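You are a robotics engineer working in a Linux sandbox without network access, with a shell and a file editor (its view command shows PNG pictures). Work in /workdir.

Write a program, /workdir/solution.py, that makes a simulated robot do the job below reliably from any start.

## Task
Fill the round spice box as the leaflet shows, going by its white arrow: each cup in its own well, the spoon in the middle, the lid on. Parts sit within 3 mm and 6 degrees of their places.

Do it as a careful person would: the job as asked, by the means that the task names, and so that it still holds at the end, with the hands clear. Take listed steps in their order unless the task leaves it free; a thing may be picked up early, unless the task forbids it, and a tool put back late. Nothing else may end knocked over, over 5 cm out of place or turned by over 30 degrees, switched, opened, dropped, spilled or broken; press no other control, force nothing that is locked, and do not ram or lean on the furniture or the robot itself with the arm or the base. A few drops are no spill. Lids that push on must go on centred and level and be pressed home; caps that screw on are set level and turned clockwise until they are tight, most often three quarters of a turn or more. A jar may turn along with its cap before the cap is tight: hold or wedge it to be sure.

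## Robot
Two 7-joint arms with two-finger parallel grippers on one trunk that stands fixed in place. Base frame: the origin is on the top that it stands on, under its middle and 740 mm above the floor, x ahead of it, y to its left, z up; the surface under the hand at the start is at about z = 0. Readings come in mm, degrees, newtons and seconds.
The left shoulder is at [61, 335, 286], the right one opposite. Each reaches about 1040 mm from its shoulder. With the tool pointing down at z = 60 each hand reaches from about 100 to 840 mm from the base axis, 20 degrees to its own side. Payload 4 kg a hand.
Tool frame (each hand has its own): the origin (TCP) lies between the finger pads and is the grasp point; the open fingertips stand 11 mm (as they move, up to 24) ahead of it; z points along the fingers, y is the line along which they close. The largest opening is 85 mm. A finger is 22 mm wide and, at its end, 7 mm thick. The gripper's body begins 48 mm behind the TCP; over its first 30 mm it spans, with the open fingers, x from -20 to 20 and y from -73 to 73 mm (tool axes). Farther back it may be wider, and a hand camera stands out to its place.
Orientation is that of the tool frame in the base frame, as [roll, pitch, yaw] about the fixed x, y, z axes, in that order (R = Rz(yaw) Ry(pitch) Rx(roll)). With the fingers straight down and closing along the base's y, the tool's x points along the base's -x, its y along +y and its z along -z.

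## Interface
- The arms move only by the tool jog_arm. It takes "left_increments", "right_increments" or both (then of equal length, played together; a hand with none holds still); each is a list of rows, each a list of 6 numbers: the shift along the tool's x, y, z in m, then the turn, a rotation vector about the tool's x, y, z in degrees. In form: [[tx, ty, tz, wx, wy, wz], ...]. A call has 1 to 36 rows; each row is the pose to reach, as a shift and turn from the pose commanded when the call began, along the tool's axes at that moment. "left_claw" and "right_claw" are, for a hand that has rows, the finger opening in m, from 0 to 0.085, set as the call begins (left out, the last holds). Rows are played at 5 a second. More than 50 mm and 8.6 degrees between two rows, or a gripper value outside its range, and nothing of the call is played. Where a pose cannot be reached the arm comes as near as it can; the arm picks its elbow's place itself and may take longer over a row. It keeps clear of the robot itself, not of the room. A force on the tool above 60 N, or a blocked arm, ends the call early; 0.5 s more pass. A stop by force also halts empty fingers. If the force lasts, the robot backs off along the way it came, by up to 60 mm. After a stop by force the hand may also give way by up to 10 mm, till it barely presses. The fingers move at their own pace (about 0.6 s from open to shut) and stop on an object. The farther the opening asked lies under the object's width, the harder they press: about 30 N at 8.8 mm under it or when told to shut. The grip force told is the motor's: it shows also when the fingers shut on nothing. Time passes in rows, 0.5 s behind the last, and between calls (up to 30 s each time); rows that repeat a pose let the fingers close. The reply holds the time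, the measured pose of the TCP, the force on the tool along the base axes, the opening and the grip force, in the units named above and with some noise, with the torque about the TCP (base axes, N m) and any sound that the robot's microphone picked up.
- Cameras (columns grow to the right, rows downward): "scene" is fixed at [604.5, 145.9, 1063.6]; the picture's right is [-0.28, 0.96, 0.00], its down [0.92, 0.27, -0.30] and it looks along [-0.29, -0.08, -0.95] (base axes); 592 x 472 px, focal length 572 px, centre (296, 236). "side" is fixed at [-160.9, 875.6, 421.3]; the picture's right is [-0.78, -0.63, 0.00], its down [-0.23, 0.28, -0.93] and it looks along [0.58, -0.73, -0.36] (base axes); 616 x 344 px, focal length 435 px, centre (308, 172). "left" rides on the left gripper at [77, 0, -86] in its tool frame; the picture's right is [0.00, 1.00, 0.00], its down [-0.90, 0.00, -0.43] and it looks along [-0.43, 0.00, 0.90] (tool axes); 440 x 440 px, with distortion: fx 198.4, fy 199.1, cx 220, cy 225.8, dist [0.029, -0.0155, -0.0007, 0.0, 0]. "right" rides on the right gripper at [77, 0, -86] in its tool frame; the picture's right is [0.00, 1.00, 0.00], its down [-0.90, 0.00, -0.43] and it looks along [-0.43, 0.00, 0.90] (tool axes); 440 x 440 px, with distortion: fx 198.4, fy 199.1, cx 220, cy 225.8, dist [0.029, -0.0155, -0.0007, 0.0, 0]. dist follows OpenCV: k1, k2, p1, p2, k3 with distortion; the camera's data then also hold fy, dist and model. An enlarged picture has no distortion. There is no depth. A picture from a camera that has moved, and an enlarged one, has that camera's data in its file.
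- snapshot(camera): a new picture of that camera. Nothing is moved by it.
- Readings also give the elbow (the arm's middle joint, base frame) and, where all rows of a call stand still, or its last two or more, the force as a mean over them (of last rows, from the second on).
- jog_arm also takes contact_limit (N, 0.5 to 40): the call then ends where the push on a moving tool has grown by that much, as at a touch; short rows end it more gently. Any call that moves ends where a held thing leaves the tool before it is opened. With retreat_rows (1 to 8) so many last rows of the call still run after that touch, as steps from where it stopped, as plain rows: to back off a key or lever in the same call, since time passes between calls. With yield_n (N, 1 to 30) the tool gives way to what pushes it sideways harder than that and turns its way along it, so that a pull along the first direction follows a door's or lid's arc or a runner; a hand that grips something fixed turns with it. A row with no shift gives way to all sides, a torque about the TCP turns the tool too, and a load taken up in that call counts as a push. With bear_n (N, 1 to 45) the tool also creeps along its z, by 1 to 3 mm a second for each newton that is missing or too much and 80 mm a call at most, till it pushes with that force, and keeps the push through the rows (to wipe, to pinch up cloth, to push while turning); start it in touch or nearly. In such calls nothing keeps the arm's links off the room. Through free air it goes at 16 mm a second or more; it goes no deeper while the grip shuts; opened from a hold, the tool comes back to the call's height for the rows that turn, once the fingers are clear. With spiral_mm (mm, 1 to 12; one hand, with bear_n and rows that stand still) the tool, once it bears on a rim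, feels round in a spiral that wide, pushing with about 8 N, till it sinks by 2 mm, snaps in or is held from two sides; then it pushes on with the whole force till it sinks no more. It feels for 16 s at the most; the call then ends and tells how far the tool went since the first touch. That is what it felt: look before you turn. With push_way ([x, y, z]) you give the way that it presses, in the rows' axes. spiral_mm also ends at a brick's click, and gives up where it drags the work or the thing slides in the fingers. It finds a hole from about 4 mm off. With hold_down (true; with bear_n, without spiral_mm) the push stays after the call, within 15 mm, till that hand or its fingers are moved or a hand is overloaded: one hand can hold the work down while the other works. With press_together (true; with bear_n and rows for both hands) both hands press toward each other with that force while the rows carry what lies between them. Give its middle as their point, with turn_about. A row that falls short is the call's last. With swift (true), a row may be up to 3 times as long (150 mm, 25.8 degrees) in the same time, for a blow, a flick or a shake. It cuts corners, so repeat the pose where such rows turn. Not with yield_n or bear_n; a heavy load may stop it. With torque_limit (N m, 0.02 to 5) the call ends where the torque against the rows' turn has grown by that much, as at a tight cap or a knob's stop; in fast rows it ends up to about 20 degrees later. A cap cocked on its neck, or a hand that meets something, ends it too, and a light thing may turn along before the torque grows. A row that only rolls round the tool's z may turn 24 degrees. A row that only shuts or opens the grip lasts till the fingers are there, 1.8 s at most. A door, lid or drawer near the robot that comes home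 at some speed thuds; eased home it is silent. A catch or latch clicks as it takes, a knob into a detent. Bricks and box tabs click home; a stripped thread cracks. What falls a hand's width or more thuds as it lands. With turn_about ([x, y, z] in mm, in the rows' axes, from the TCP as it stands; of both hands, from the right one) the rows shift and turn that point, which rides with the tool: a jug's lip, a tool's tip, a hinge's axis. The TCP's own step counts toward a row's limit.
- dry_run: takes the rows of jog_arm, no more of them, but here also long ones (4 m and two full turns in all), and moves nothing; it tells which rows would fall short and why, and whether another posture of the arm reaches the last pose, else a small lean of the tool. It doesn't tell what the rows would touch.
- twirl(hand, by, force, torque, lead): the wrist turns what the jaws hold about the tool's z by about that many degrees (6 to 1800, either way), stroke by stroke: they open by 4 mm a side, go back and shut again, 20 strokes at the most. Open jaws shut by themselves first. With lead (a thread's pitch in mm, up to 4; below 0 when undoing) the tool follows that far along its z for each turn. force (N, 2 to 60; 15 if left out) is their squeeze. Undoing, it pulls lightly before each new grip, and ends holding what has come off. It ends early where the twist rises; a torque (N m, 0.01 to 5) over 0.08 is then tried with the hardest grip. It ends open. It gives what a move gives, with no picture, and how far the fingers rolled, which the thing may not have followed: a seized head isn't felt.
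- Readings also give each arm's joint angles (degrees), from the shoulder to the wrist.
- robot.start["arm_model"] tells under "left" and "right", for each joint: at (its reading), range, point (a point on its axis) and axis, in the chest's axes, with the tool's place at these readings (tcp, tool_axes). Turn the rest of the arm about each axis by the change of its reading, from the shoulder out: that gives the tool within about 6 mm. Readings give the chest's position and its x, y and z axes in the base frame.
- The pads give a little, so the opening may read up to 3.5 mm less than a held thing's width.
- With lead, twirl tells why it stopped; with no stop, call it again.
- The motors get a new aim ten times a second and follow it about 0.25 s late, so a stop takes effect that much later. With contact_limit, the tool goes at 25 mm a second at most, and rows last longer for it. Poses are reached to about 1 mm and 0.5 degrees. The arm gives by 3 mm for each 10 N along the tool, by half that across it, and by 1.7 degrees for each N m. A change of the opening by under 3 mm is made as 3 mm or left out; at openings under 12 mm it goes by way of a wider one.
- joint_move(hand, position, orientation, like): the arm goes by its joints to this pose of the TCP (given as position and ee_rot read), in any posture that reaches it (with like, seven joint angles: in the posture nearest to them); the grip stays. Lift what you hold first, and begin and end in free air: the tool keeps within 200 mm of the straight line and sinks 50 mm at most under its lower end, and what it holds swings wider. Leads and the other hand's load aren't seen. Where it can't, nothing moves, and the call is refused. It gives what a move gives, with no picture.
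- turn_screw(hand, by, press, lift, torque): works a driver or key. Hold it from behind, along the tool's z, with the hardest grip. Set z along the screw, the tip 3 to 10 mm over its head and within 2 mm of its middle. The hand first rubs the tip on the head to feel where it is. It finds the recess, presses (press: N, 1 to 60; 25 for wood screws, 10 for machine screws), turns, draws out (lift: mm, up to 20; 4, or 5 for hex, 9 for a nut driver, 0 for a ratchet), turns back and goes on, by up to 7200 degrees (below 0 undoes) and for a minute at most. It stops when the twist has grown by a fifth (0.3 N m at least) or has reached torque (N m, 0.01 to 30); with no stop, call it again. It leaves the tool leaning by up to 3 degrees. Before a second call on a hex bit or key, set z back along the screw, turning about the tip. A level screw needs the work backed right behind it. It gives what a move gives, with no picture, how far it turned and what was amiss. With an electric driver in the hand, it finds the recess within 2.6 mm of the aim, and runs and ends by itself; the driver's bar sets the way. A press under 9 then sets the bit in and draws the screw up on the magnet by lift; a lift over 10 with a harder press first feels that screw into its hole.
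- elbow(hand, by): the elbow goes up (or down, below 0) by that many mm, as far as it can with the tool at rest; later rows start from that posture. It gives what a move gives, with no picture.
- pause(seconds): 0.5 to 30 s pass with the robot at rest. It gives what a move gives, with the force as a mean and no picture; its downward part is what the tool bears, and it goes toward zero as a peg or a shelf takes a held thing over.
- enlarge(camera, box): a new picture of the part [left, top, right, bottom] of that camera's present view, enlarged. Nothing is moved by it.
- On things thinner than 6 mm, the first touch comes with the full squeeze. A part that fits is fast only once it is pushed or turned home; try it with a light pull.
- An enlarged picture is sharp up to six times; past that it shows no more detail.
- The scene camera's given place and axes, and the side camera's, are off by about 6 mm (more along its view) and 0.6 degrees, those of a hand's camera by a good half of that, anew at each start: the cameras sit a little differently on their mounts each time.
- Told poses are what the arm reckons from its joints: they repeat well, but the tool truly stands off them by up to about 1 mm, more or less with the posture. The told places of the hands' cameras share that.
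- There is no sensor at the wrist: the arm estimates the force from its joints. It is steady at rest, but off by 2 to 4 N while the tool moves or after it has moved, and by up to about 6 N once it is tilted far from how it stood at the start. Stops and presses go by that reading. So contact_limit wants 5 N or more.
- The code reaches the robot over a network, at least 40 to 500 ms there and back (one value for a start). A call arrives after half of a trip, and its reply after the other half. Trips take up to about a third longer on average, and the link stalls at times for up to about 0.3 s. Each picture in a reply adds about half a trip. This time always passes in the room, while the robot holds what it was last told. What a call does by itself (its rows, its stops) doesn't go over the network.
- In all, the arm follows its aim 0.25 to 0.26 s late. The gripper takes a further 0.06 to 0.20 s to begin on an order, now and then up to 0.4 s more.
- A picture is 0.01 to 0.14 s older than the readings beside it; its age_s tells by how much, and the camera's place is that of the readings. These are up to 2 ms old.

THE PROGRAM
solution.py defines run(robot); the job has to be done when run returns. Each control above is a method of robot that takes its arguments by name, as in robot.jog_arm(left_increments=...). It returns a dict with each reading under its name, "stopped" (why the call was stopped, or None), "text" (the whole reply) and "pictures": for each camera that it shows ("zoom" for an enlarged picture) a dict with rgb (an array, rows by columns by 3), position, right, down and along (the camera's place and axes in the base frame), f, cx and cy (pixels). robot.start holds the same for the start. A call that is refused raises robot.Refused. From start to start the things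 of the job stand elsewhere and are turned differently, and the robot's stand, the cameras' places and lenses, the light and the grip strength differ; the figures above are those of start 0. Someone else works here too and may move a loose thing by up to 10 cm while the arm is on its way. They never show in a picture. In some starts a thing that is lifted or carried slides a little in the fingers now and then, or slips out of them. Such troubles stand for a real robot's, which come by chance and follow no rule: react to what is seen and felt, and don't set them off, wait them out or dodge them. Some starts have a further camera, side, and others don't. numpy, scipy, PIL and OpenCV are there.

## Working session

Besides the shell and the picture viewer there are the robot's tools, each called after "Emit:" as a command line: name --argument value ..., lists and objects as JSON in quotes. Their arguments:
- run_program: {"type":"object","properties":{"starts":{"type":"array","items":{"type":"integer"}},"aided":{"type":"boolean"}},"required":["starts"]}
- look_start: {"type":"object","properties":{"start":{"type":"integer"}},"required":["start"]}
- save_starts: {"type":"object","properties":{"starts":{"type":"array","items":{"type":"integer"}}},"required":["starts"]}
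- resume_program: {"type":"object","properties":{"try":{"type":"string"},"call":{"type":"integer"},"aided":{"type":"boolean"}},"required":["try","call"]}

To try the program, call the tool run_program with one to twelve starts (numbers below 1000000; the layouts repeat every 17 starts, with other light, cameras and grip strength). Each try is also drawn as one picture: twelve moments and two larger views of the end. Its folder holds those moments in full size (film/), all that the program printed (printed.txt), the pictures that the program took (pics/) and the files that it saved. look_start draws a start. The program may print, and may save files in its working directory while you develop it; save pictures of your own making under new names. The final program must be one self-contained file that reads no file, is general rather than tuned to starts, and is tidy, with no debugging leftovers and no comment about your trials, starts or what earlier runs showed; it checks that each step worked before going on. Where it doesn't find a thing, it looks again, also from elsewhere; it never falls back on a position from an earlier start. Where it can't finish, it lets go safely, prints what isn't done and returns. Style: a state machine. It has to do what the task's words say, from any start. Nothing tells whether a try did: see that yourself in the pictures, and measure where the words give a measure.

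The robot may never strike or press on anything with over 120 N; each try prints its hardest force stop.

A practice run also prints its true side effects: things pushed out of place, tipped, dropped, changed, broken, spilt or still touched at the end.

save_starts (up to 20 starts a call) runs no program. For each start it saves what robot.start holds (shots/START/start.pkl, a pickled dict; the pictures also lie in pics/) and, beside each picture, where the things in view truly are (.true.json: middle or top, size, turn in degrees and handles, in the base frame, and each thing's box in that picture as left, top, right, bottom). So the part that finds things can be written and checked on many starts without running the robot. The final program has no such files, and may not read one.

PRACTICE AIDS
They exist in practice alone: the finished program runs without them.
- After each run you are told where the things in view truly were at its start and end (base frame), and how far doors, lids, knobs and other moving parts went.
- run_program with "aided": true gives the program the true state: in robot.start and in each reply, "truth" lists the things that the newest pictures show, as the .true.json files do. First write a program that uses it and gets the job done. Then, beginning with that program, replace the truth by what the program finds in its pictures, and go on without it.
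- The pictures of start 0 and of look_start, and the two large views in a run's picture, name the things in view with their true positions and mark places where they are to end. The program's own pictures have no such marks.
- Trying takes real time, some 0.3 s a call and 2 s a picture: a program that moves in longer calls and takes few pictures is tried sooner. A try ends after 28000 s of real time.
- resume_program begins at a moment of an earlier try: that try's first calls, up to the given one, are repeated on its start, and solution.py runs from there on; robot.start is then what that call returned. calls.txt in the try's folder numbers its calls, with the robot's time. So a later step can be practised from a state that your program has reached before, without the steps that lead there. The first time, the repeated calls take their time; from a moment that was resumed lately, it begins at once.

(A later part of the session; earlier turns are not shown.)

```bash
cd /workdir && cat src/00_head.py src/05_const.py && cat src/60_job.py | head -420
```

```text
"""Fills the round spice box as its leaflet shows: eight cups, the spoon, then the lid.

Lengths are in mm and angles in degrees, in the robot's base frame.
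"""
from collections import Counter
from contextlib import suppress
from copy import copy
from dataclasses import dataclass, replace
from enum import Enum
from itertools import chain

import cv2
import numpy as np
from scipy import ndimage
from scipy.optimize import linear_sum_assignment
from scipy.sparse.csgraph import dijkstra
from scipy.spatial import ConvexHull
from scipy.spatial.transform import Rotation

HANDS = ("left", "right")

# The parts, in mm. The box's own x axis is the way its arrow points.
BOX_RADIUS, BOX_TOP, LEDGE_TOP, PLATEAU_RADIUS = 114.0, 20.0, 12.2, 106.4
WELL_RING, WELL_RADIUS, WELL_LIP, WELL_FLOOR = 78.1, 24.7, 18.7, 8.0
WELL_ANGLES = -112.5 - 45.0 * np.arange(8)  # the leaflet's order: the four far wells, then the four near ones
SLOT = [(-13.9, -43.0), (13.9, -43.0), (13.9, 43.0), (-13.9, 43.0)]
SLOT_FLOOR = 15.0
ARROW = [(21.6, -13.5), (46.5, 0.0), (21.6, 13.5)]
CUP_RADIUS, RIM_RADIUS, INNER_RADIUS, CUP_HEIGHT, SPICE_LEVEL, TRAY_FLOOR = 24.0, 23.5, 23.05, 32.0, 27.7, 4.0
SPOON_HEIGHT, SPOON_REST, BOWL, BOWL_RADIUS = 13.0, 11.0, np.array([28.0, 0.0, 8.3]), 12.0
BOWL_UP, BOWL_DOWN = (8.3, 5.0, 9.2), (4.7, 8.4, 10.0)  # height of the rim, height and radius of the floor
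LID_RADIUS, LID_SKIRT, LID_HEIGHT, KNOB_RADIUS = 112.5, 42.0, 61.0, 13.0

# The leaflet, in its own plane: x across from its middle, y up from its foot. Its last panel shows the box from above.
SHEET_WIDTH, SHEET_HEIGHT, SHEET_SLOPE = 420.0, 300.0, 62.0
PANEL, PANEL_RADIUS = np.array([125.5, 65.0, 0.0]), 52.5
DARK_DISCS = [(PANEL, 44), ((-26.5, 68, 0), 48), ((-151, 195, 0), 30)]

# Tones: log brightness, red over green, and yellow over blue, all against the table top.
SPICES = {"cardamom": (-0.29, -0.04, 0.50), "rose petal": (0.04, 0.68, 0.04), "clove": (-0.94, 0.21, 0.06),
          "turmeric": (-0.21, 0.38, 1.37), "dried peel": (-0.35, 0.75, 1.04), "cinnamon": (-0.50, 0.52, 0.49),
          "rock sugar": (0.40, 0.15, 0.02), "chilli": (-0.62, 1.14, 0.59)}
WHITE = "rock sugar"
WOOD, KNOB, HANDLE, GOLD = (-0.68, 0.44, 0.32), (-0.65, 0.45, 0.37), (0.05, 0.32, 0.42), (-0.25, 0.37, 1.0)
STEEL = (-0.1, 0.12, -0.03)


# ---------------------------------------------------------------- the job

class State(Enum):
    """Each state is carried out by the method of Job that has its name, which gives the next one."""
    SURVEY = "survey"
    CHOOSE = "choose"
    SEARCH = "search"
    SCAN = "scan"
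    CALIBRATE = "calibrate"
    APPROACH = "approach"
    INSPECT = "inspect"
    GRASP = "grasp"
    CARRY = "carry"
    ALIGN = "align"
    SEAT = "seat"
    CENTRE = "centre"
    RELEASE = "release"
    VERIFY = "verify"
    SET_DOWN = "set_down"
    RECOVER = "recover"
    GIVE_UP = "give_up"
    FINISH = "finish"
    DONE = "done"


class Job:
    MOST_VISITS = 20  # to one state, for one thing
    MOST_KNOCKS = 3

    def __init__(self, robot):
        self.rig = Rig(robot)
        self.bench = Bench(self.rig)
        self.random = np.random.default_rng()
        self.visits = Counter()
        self.wanted = "leaflet"   # the thing that is being dealt with
        self.hand = None
        self.pick = None          # the planned grasp
        self.shunned = []         # yaws of grasps that failed on this part
        self.other_hand = False   # whether to try the hand that is farther from it
        self.held = None          # the part in the fingers, at the place where it was taken
        self.grip = None          # its foot and axes in the tool frame
        self.seat_pose = None

    def run(self):
        state = State.SURVEY
        while state is not State.DONE:
            self.visits[self.wanted, state] += 1
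            hopeless = self.visits[self.wanted, state] > self.MOST_VISITS or self.rig.knocks > self.MOST_KNOCKS
            if hopeless and state not in (State.CHOOSE, State.FINISH):
                state = State.GIVE_UP
            try:
                state = getattr(self, state.value)()
            except (Setback, ArithmeticError, LookupError, TypeError, ValueError, cv2.error) as setback:
                print(f"{self.wanted}: {setback}")
                state = self.after_setback(state)
        left = self.bench.left_to_do()
        print("Not done: " + ", ".join(left) if left else "The box is filled and its lid is on.")

    def after_setback(self, state):
        if state is State.RECOVER and not self.held:
            return State.CHOOSE
        return {State.GIVE_UP: State.FINISH, State.FINISH: State.DONE}.get(state, State.RECOVER)

    # Moves that several states share.

    def planner(self, but=None):
        return Planner(self.hand.arm, self.bench.obstacles(but) + self.rig.other(self.hand).obstacles())

    def use(self, hand):
        """Goes on with this hand, once the other is out of its way."""
        if not self.rig.other(hand).parked:
            self.park(self.rig.other(hand))
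        self.hand = hand

    def travel(self, postures):
        """Takes the empty hand to the first of these postures that it has a clear way to."""
        for joints in postures[:4]:
            path = self.planner().joint_path(self.hand.joints, joints, self.hand.width)
            if path is not None:
                return self.hand.swing(path)
        raise Setback(f"the {self.hand.name} arm has no clear way")

    def travel_to(self, poses, costs=0.0):
        """Takes the empty hand to whichever of these poses suits best."""
        index, joints, crowded = self.planner().postures(poses, 85)
        effort = 0.1 * np.abs(joints - self.hand.joints).sum(-1) + 0.2 * np.abs(joints[:, 2])
        self.travel(joints[np.argsort(np.broadcast_to(costs, len(poses))[index] + crowded + effort)])

    def park(self, hand):
        self.hand, side = hand, np.sign(hand.arm.base[1])
        poses = np.array([(*(hand.arm.base + reach * heading(side * out) + 330 * UP), side * out + yaw, 0)
                          for yaw in (90, -90, 180) for out in (0, 20, 40, 60, 80) for reach in (200, 260)])
        self.travel_to(poses, 500 * ~self.bench.on_table(poses, 120) - 0.5 * side * poses[:, 1])
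        hand.parked = True

    def retreat(self, distance):
        """Draws the hand back, upward or along the tool, whichever is freer."""
        pose, planner = self.hand.pose, self.planner(self.wanted)
        ways = np.array([share * distance * way for share in (1, 0.5) for way in (UP, -pose_axes(pose)[:, 2])])
        ends = shifted(pose, ways)
        taken, costs = planner.track(np.array([self.hand.joints] * len(ways)), spread(pose + 0 * ends, ends, 5)[:, 1:])
        self.hand.shift(ways[np.argmin(costs + planner.arm_cost(taken[:, 2:], self.hand.width) - 2 * length(ways))])

    def lift_clear(self):
        self.retreat(max(self.held.kind.carry_height - self.in_hand().foot[2], 2.0))

    def close_up(self, part):
        return self.hand.close_up(part.top, 130 if part.kind is LID else 55)

    def examine(self, part):
        """The part as the hand's camera measures it, from a second side too if in doubt; None if it is not there."""
        views, others = [self.close_up(part)], self.bench.neighbours(part.name) if part.toppled else []
        found, fallen_spoon = measure(views, part, others), part.name == "spoon" and "spoon" in self.bench.scanned
        doubtful = found.share < part.kind.sure_share or abs(found.pitch - part.pitch) > 3
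        if doubtful or part.toppled or fallen_spoon:
            pose = self.hand.pose
            sides = shifted(pose, np.outer((35, -35), pose_axes(pose)[:, 1]))
            self.hand.glide([sides[self.planner().hand_cost(sides[:, None], self.hand.width).argmin()]])
            views.append(self.close_up(part))
            self.hand.glide([pose])
            found = measure(views, part, others, tipped=doubtful and not part.toppled)
        if part.toppled:
            top, foot = (openness(views, way, self.hand.table_tone, others) for way in (found, found.reversed()))
            return None if found.share < 0.5 else found.reversed() if foot - top > 0.5 else found
        if fallen_spoon:
            found = judged(views, found)
        mistaken = part.kind is CUP and spice_of(views[0], found, self.hand.table_tone) != part.name
        mistaken |= part.name == WHITE and openness(views, found, self.hand.table_tone, others) < -0.5
        return found if found.share > found.kind.least_share and not mistaken else None

    def plan_pick(self, part):
        """The best grasp from which a part can be put in its place, or else set down for a new grasp, or None."""
        picks = []
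        for goal in [self.bench.goal(part.name)] * part.placeable + self.bench.resting_places(part):
            for lean in part.leans():
                picks += filter(None, [self.planner(part.name).pick(part, goal, lean, self.hand.joints, self.shunned)])
                if picks and min(pick.cost for pick in picks) < 110 + 3 * abs(lean) * (not part.toppled):
                    break
            if picks:
                break
        return min(picks, key=lambda pick: pick.cost + abs(pick.lean), default=None)

    def in_hand(self):
        """The held part where it is now, as far as that is known."""
        foot, axes = self.grip
        return self.held.posed(self.hand.position + self.hand.axes @ foot, self.hand.axes @ axes)

    def note_grip(self, foot, axes):
        self.grip = (foot - self.hand.position) @ self.hand.axes, self.hand.axes.T @ axes

    def bring(self, goals):
        """Carries the held part over the first of these places that it has a clear way to; False if there is none.

        A cup keeps over bare ground where it can. The spoon crosses the ring over a cup, as it could jam between two.
        """
        planner, joints, part, (box, axes) = self.planner(), self.hand.joints, self.in_hand(), self.bench.box
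        for goal in goals:
            _, corners, cost = planner.carry(joints[None], self.hand.pose[None], np.zeros(1), part, goal)
            if cost < BLOCKED:
                if part.name in SPICES:
                    corners = planner.skirt(joints, corners, cost, part, goal, self.bench.hazard)
                elif part.kind is SPOON and length((goal.foot - box)[:2]) < BOX_RADIUS < length((part.foot - box)[:2]):
                    corners = planner.lengthwise(joints, corners, part, goal, bearing(axes[:, 0]) + WELL_ANGLES)
                self.hand.glide(corners[1:])
                return True
        return False

    def check_grip(self):
        if not self.hand.holds(self.held.kind):
            raise Setback("it is no longer in the fingers")

    # The states.

    def survey(self):
        """Takes in the first pictures, moves both arms out of the scene camera's way and looks again."""
        if self.hand is None:
            for hand in (None, *self.rig.hands.values()):
                self.bench.look(hand, picture=self.rig.robot.start["pictures"][hand.name if hand else "scene"])
        for name in reversed(HANDS):
            self.park(self.rig.hands[name])
        self.bench.look()
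        return State.CHOOSE

    def choose(self):
        """Picks the next thing to deal with, and the hand for it."""
        bench = self.bench
        if not bench.left_to_do():
            return State.FINISH
        wanted = "leaflet" if not bench.wells else "box" if not bench.box else bench.left_to_do()[0]
        if wanted != self.wanted:
            self.wanted, self.shunned, self.other_hand = wanted, [], False
        if wanted not in bench.loose or (wanted not in SPICES and bench.scanned.get(wanted) == []):
            return State.SCAN if wanted in bench.scanned else State.SEARCH
        hand = self.rig.nearest([bench.loose[wanted].foot, bench.box[0]])
        self.use(self.rig.other(hand) if self.other_hand else hand)
        return State.APPROACH if self.hand.calibrated else State.CALIBRATE

    def search(self):
        """Looks for a missing thing, from the place where a hand's camera sees most of its likely places."""
        if self.visits[self.wanted, State.SEARCH] % 4 == 2:
            self.park(self.hand)
            self.bench.look(wanted=self.wanted)
            return State.CHOOSE
        places = self.bench.likely_places(self.wanted, self.random)
        self.use(self.rig.nearest(places[:3]))
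        hand, planner = self.hand, self.planner()
        places = places[np.argsort(length(places - hand.arm.base))[:3 * len(places) // 4 + 4]]
        spots = self.random.choice(places, 100)[:, :2] + self.random.normal(0, 120, (100, 2))
        poses = np.column_stack([spots, self.random.uniform((160, 0, 0), (330, 360, 15), (100, 3))])
        poses = poses[self.bench.on_table(poses, 20)]
        poses = poses[np.unique(planner.postures(poses, 85)[0])]
        seen = []
        for pose in poses:
            view = hand.camera.carried(pose[:3], pose_axes(pose))
            toward = view.position - places
            sharpness = np.minimum(1, 1.5 / np.abs(view.grain(places))) ** 2
            worth = view.shows(places, 30) * (toward[:, 2] > 0.45 * length(toward)) * sharpness
            blocking = [planner.pillar, *planner.obstacles, *gripper_blocks(pose[:3], pose_axes(pose), hand.width)]
            seen.append(np.mean(worth * ~hidden(view, places, blocking)))
        self.travel_to(poses, -1000 * np.array(seen))
        hand.set_opening(85)
        self.bench.look(hand, self.wanted)
        return State.CHOOSE

    def scan(self):
        """Looks from four sides at a place where a fallen part may lie."""
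        bench, name, views = self.bench, self.wanted, []
        place = bench.next_scan(name)
        self.use(self.rig.nearest([place, bench.box[0]]))
        hand = self.hand
        if not hand.calibrated:
            return State.CALIBRATE
        for side in (135, 45, -45, -135):
            yaws = bearing(place - hand.arm.base) + side + np.array([0, -20, 20])
            poses = np.array([(*(place + out * heading(yaw) + z * UP), yaw, lean) for yaw in yaws
                              for out, z, lean in ((35, 150, -15), (50, 150, 0), (0, 190, 0))])
            with suppress(Setback):
                self.travel_to(poses, 15.0 * (np.arange(len(poses)) % 3))
            hand.set_opening(85)
            if name in bench.look(hand, name) and name in SPICES:
                return State.CHOOSE
            views.append(hand.close_up(place + CUP_RADIUS * UP, SCAN_RADIUS + 20))
        bench.note_fallen(name, place, views, hand.table_tone)
        return State.CHOOSE if name in bench.loose else State.SEARCH

    def calibrate(self):
        """Views the box from three sides, to learn both its exact place and how the hand's camera sits."""
        hand, bench, views = self.hand, self.bench, []
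        for side in (100, 180, 260):
            yaw = bearing(bench.box[0] - hand.arm.base) + side
            self.travel_to(np.array([(*(bench.box[0] + z * UP), yaw + off, 0)
                                     for z in (150, 180) for off in (0, -15, 15, -30, 30)]))
            hand.set_opening(85)
            bench.look(hand)
            views.append(hand.close_up(bench.box[0] + BOX_TOP * UP, 135))
        mount, origin, axes, share = calibrate(views, box_shape(bench.filled()), *bench.box, bench.contents())
        if share < 0.4:
            raise Setback("the views of the box disagree")
        hand.camera.remount(mount)
        hand.calibrated, bench.box = True, (origin, axes)
        return State.CHOOSE

    def approach(self):
        """Plans a grasp and goes there.

        A fallen part with little room is first lifted out in any way that serves, though less readily each time.
        """
        part, picks = self.bench.loose[self.wanted], []
        for kind in part.holds():
            picks += filter(None, [self.plan_pick(part.recast(kind))])
            if picks and picks[-1].roomy:
                break
        preference = 15 + 20 * self.visits[self.wanted, State.SET_DOWN]
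        self.pick = min(picks, key=lambda pick: pick.crowding - preference * (pick is picks[0]), default=None)
        if not self.pick:
            self.shunned, self.other_hand = [], not self.other_hand
            if not self.other_hand:
                self.bench.doubt(part.name)
            raise Setback(f"the {self.hand.name} hand has no way to grasp it")
        self.travel([self.pick.joints])
        self.hand.glide([self.pick.hover], opening=self.pick.part.opening)
        return State.INSPECT

    def inspect(self):
        """Looks whether the part and its neighbours are where the plan has them, and measures the part."""
        bench, name, pick = self.bench, self.wanted, self.pick
        expected = bench.loose[name]
        bench.look(self.hand, name)
        if length((bench.loose[name].top - expected.top)[:2]) > 25:
            return State.CHOOSE
        found = self.examine(bench.loose[name])
        if not found:
            bench.doubt(name)
            raise Setback("it is not where it was seen")
        bench.loose[name], part = found, found.recast(pick.part.kind)
        if found.kind is not expected.kind:
            return State.APPROACH
        turn_needed = min(wrapped(part.grasp_yaws() - pick.grasp[3]), key=abs)
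        grasp = part.grasps(pick.grasp[3:4] + turn_needed * (not part.kind.round or abs(turn_needed) > 5), pick.lean)[0]
        way = spread(shifted(grasp, -part.kind.hover * pose_axes(grasp)[:, 2]), grasp, 4)
        if length(grasp - pick.grasp) > 10 or self.planner(name).hand_cost(way, part.opening) > pick.crowding + 25:
            return State.APPROACH
        pick.part, pick.grasp = part, grasp
        return State.GRASP

    def grasp(self):
        """Goes down to the part, with a last look on the way, shuts the fingers on it and lifts it."""
        hand, part, grasp, seen = self.hand, self.pick.part, self.pick.grasp, self.bench.loose[self.wanted]
        hand.glide([shifted(grasp, -30 * pose_axes(grasp)[:, 2])])
        if not seen.toppled and measure([self.close_up(seen)], seen, []).share < 0.4 * seen.share:
            raise Setback("it has been moved")
        hand.feel(grasp)
        if length(hand.position - grasp[:3]) > 4:
            self.shunned.append(grasp[3])
            raise Setback("the fingers met something on their way down")
        hand.set_opening(part.kind.width - 10)
        if not hand.holds(part.kind):
            hand.set_opening(part.opening)
            raise Setback("the fingers did not get hold of it")
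        del self.bench.loose[part.name]
        self.held, self.shunned, self.other_hand = part, [], False
        self.note_grip(part.foot, part.axes)
        hand.glide(part.lifts(grasp[3:4], self.pick.lean, self.pick.backward)[0, 1:], stride=12)
        return State.CARRY

    def carry(self):
        """Brings the part over its place."""
        self.check_grip()
        return State.ALIGN if self.held.placeable and self.bring([self.bench.goal(self.wanted)]) else State.SET_DOWN

    def align(self):
        """Measures the box and the held part with the same camera, and works out the tool's pose for seating it."""
        self.check_grip()
        hand, bench, part = self.hand, self.bench, self.in_hand()
        pose, shadow = hand.pose, [] if part.kind is LID else [rod(part.foot + 8 * UP, part.foot + 24 * UP, 33)]
        view = hand.close_up(hand.position, 400)
        if not bench.track_box(view, shadow):
            self.retreat(60)
            bench.look()
            bench.look(hand)
            raise Setback("the box is not where it was")
        goal = bench.goal(part.name)
        if length((goal.foot - part.foot)[:2]) > 15 or (not part.kind.round and abs(wrapped(goal.yaw - part.yaw)) > 8):
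            return State.CARRY
        frame = turn_z(pose[3])
        foot, axes = measure_held(view if part.kind is LID else self.close_up(part), part, frame)
        self.note_grip(foot, axes)
        pitch = np.degrees(np.arctan2(frame[:, 0] @ axes[:, 2], axes[2, 2]))
        yaw = pose[3] + (0 if part.kind.round else wrapped(goal.yaw - bearing(axes[:, 0])))
        lean = pose[4] + pitch * (abs(pitch) > 2)
        self.seat_pose = np.append(goal.foot - tool_axes(yaw, lean) @ self.grip[0], [yaw, lean])
        return State.SEAT

    def seat(self):
        """Lowers the part till it rests. If it stops short it is aligned again or, the second time, grasped anew."""
        hand, pose, kind = self.hand, self.seat_pose, self.held.kind
        tries = self.visits[self.wanted, State.SEAT]
        hand.glide([shifted(pose, (hand.pose[2] - pose[2]) * UP)])
        if hand.feel(shifted(pose, kind.entry * UP), stride=5):
            hand.feel(shifted(pose, -4 * UP), stride=2, limit=kind.press)
        if kind.slack < hand.position[2] - pose[2] < kind.entry and tries % 4 == 0:
            hand.spiral()
        self.check_grip()
        if hand.position[2] < pose[2] + kind.slack:
            return State.CENTRE if kind is SPOON else State.RELEASE
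        print(f"{self.wanted}: it did not go all the way down")
        self.lift_clear()
        return State.CARRY if tries % 2 else State.SET_DOWN

    def centre(self):
        """Shifts the spoon to the middle of its slot. Its height is known there, so one view tells its place well."""
        hand, goal = self.hand, self.bench.goal("spoon")
        foot, _, share = fit_body([self.close_up(goal)], seated_spoon_shape, goal.foot, goal.axes,
                                  np.array([6, 6, 0, 0, 0, 3]), (4, 3, 2, 1.5, 1))
        miss = (foot - goal.foot) @ goal.axes[:, 0]
        if share > SPOON.least_share and abs(miss) > 0.7:
            pose = shifted(hand.pose, -miss * goal.axes[:, 0])
            hand.glide([shifted(hand.pose, 3 * UP), shifted(pose, 3 * UP)])
            hand.feel(pose, stride=2, limit=SPOON.press)
        self.check_grip()
        return State.RELEASE

    def release(self):
        self.hand.set_opening(self.held.kind.release)
        self.bench.loose[self.wanted], self.held = self.bench.goal(self.wanted), None
        self.retreat(60)
        return State.VERIFY

    def verify(self):
        """Measures the part in its place, against the box as the same camera sees it."""
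        bench, name = self.bench, self.wanted
        shadow = [] if name == "lid" else bench.loose[name].obstacles()
        bench.track_box(self.hand.close_up(self.hand.position, 400), shadow)
        goal = bench.goal(name)
        part = self.examine(goal)
        if not part:
            bench.note_fall(name, goal.foot)
            raise Setback("it is not in its place")
        miss = length(at_height(part.foot, max(part.foot[2], goal.foot[2])) - goal.foot)
        askew = part.pitch or not part.placeable or (not part.kind.round and abs(wrapped(part.yaw - goal.yaw)) > 5)
        if miss > part.kind.slack or askew:
            bench.loose[name] = part
            raise Setback("it does not sit well in its place")
        del bench.loose[name]
        bench.seated.append(name)
        return State.CHOOSE

    def set_down(self):
        """Sets the held part down on a free place or, with no way to one, on what lies under it.

        A part that was lifted out of a tight spot goes where there is room to turn it over, should that be needed.
        """
        places, sequel = self.bench.resting_places(self.in_hand()), self.held.kind.sequel
        swings = (0, 50, -50, 100, -100) if sequel else ()
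        turned = [replace(place, yaw=place.yaw + swing) for place in places for swing in swings]
        picks = (self.plan_pick(place.recast(sequel)) for place in turned)
        self.bring(chain((place for place, pick in zip(turned, picks) if pick and pick.roomy), places))
        self.hand.feel(shifted(self.hand.pose, (self.held.kind.rest_height - 5 - self.in_hand().foot[2]) * UP))
```

```bash
cd /workdir && python - <<'E'
import re
s=open('/tmp/chk.py').read()
new='''D={
174:((372,-49,-95),[(395,-122),(441,-84),(446,-25),(407,21),(348,26),(302,-12),(297,-72),(336,-118)],(372,-48,-95),(371,-48)),
175:((376,-48,-87),[(409,-118),(449,-75),(446,-15),(402,25),(343,22),(302,-21),(305,-82),(350,-122)],(376,-48,-87),(376,-48)),
176:((374,-144,-49),[(443,-179),(448,-120),(409,-75),(349,-70),(304,-109),(299,-169),(338,-214),(398,-219)],(373,-144,-49),(372,-145)),
177:((374,-54,-97),[(395,-129),(442,-92),(449,-33),(412,15),(353,21),(306,-16),(299,-75),(335,-121)],(374,-53,-97),(373,-53)),
178:((356,-75,-90),[(386,-147),(428,-105),(428,-45),(386,-3),(326,-3),(284,-46),(284,-105),(327,-148)],(357,-75,-90),(356,-75)),
179:((303,-108,-86),[(338,-178),(377,-132),(372,-74),(328,-34),(269,-38),(229,-82),(234,-142),(278,-181)],(303,-108,-86),(304,-108)),
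180:((302,-145,-92),[(329,-218),(374,-178),(376,-118),(335,-74),(276,-71),(232,-112),(229,-171),(271,-215)],(303,-145,-92),(303,-145)),
181:((358,58,-86),[(393,-12),(432,33),(428,93),(382,132),(323,127),(284,81),(288,23),(333,-16)],(358,59,-85),(357,58)),
182:((374,-51,-86),[(409,-121),(448,-76),(444,-16),(398,23),(339,18),(299,-27),(305,-87),(350,-126)],(374,-52,-85),(373,-51)),
183:((318,-2,-89),[(349,-74),(390,-32),(390,29),(348,70),(288,69),(246,26),(246,-33),(289,-75)],(319,-3,-89),(319,-3)),
184:((383,-155,-88),[(416,-227),(457,-182),(454,-123),(410,-83),(351,-85),(310,-129),(313,-188),(356,-229)],(384,-155,-87),(383,-155)),
193:((374,-144,-49),[(443,-180),(448,-120),(409,-76),(349,-71),(304,-109),(300,-169),(339,-214),(398,-218)],(374,-144,-50),(375,-145)),
}
'''
exec(s[:s.index('D={')]+new+s[s.index('# angle'):])
E
echo; for d in runs/046_* runs/047_*; do echo -n "$(basename $d):$(grep -c 'left the tool' $d/printed.txt) "; done; echo
cat runs/046_*/printed.txt runs/047_*/printed.txt | sed 's/stopped in row [0-9]* ([a-z]* hand): //; s/;.*//' | sed 's/^\(lid\|spoon\):/\1 -/; s/^[a-z ]*:/cup -/' | sort | uniq -c
cmp solution.py runs/047_start193/solution.py && echo "same file"; sed -n '421,$p' src/60_job.py
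```

```text
174 cups max 1.5 spoon 1.0 mm 0 deg lid 1.4
175 cups max 1.1 spoon 0.0 mm 0 deg lid 0.0
176 cups max 1.3 spoon 1.0 mm 0 deg lid 2.2
177 cups max 1.2 spoon 1.0 mm 0 deg lid 1.4
178 cups max 1.3 spoon 1.0 mm 0 deg lid 0.0
179 cups max 1.3 spoon 0.0 mm 0 deg lid 1.0
180 cups max 1.7 spoon 1.0 mm 0 deg lid 1.0
181 cups max 1.8 spoon 1.0 mm 1 deg lid 1.0
182 cups max 1.4 spoon 1.0 mm 1 deg lid 1.0
183 cups max 1.5 spoon 1.4 mm 0 deg lid 1.4
184 cups max 1.3 spoon 1.0 mm 1 deg lid 0.0
193 cups max 1.8 spoon 0.0 mm 1 deg lid 1.4

046_start162:1 046_start163:0 046_start164:2 046_start165:0 046_start166:0 046_start167:0 046_start168:1 046_start169:1 046_start170:0 046_start171:0 046_start172:0 046_start173:1 047_start174:0 047_start175:1 047_start176:0 047_start177:1 047_start178:6 047_start179:3 047_start180:0 047_start181:1 047_start182:5 047_start183:0 047_start184:0 047_start193:0 
     24 The box is filled and its lid is on.
      1 cup - it did not go all the way down
      5 cup - it has been moved
     21 cup - the held thing left the tool
      1 lid - it did not go all the way down
      2 lid - it has been moved
      2 lid - the held thing left the tool
same file
        part, self.held = self.in_hand(), None
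        self.bench.loose[part.name] = part.settled()
        if part.kind.rest_lean:
            self.bench.note_fall(part.name, part.foot)
        self.hand.set_opening(part.kind.release)
        self.retreat(60)
        return State.CHOOSE

    def recover(self):
        """After a setback: goes on with what is still held, or draws back and looks what has become of it."""
        if self.held and self.hand.holds(self.held.kind):
            self.lift_clear()
            return State.CARRY
        if self.held:
            self.bench.note_fall(self.held.name, self.hand.position)
            self.held = None
        if self.hand.position[2] < 160:
            self.retreat(70)
        self.bench.look(self.hand, self.wanted)
        return State.CHOOSE

    def give_up(self):
        if self.held and self.hand.holds(self.held.kind):
            self.set_down()
        elif self.hand.position[2] < 160:
            self.retreat(70)
        return State.FINISH

    def finish(self):
        self.park(self.hand)
        return State.DONE


def run(robot):
    Job(robot).run()
```

View /workdir/runs/047_start178/film.png

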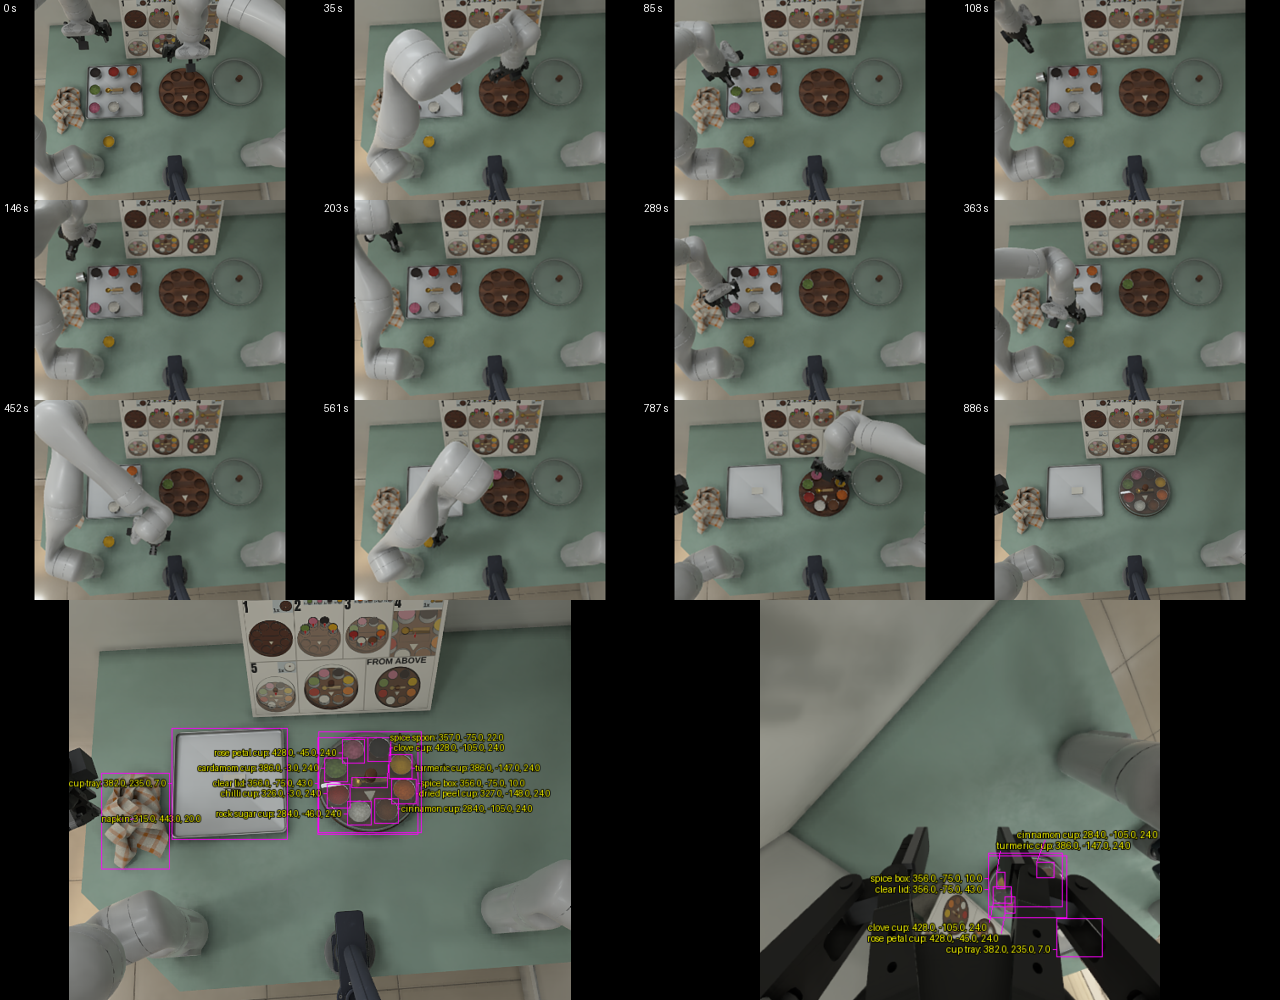

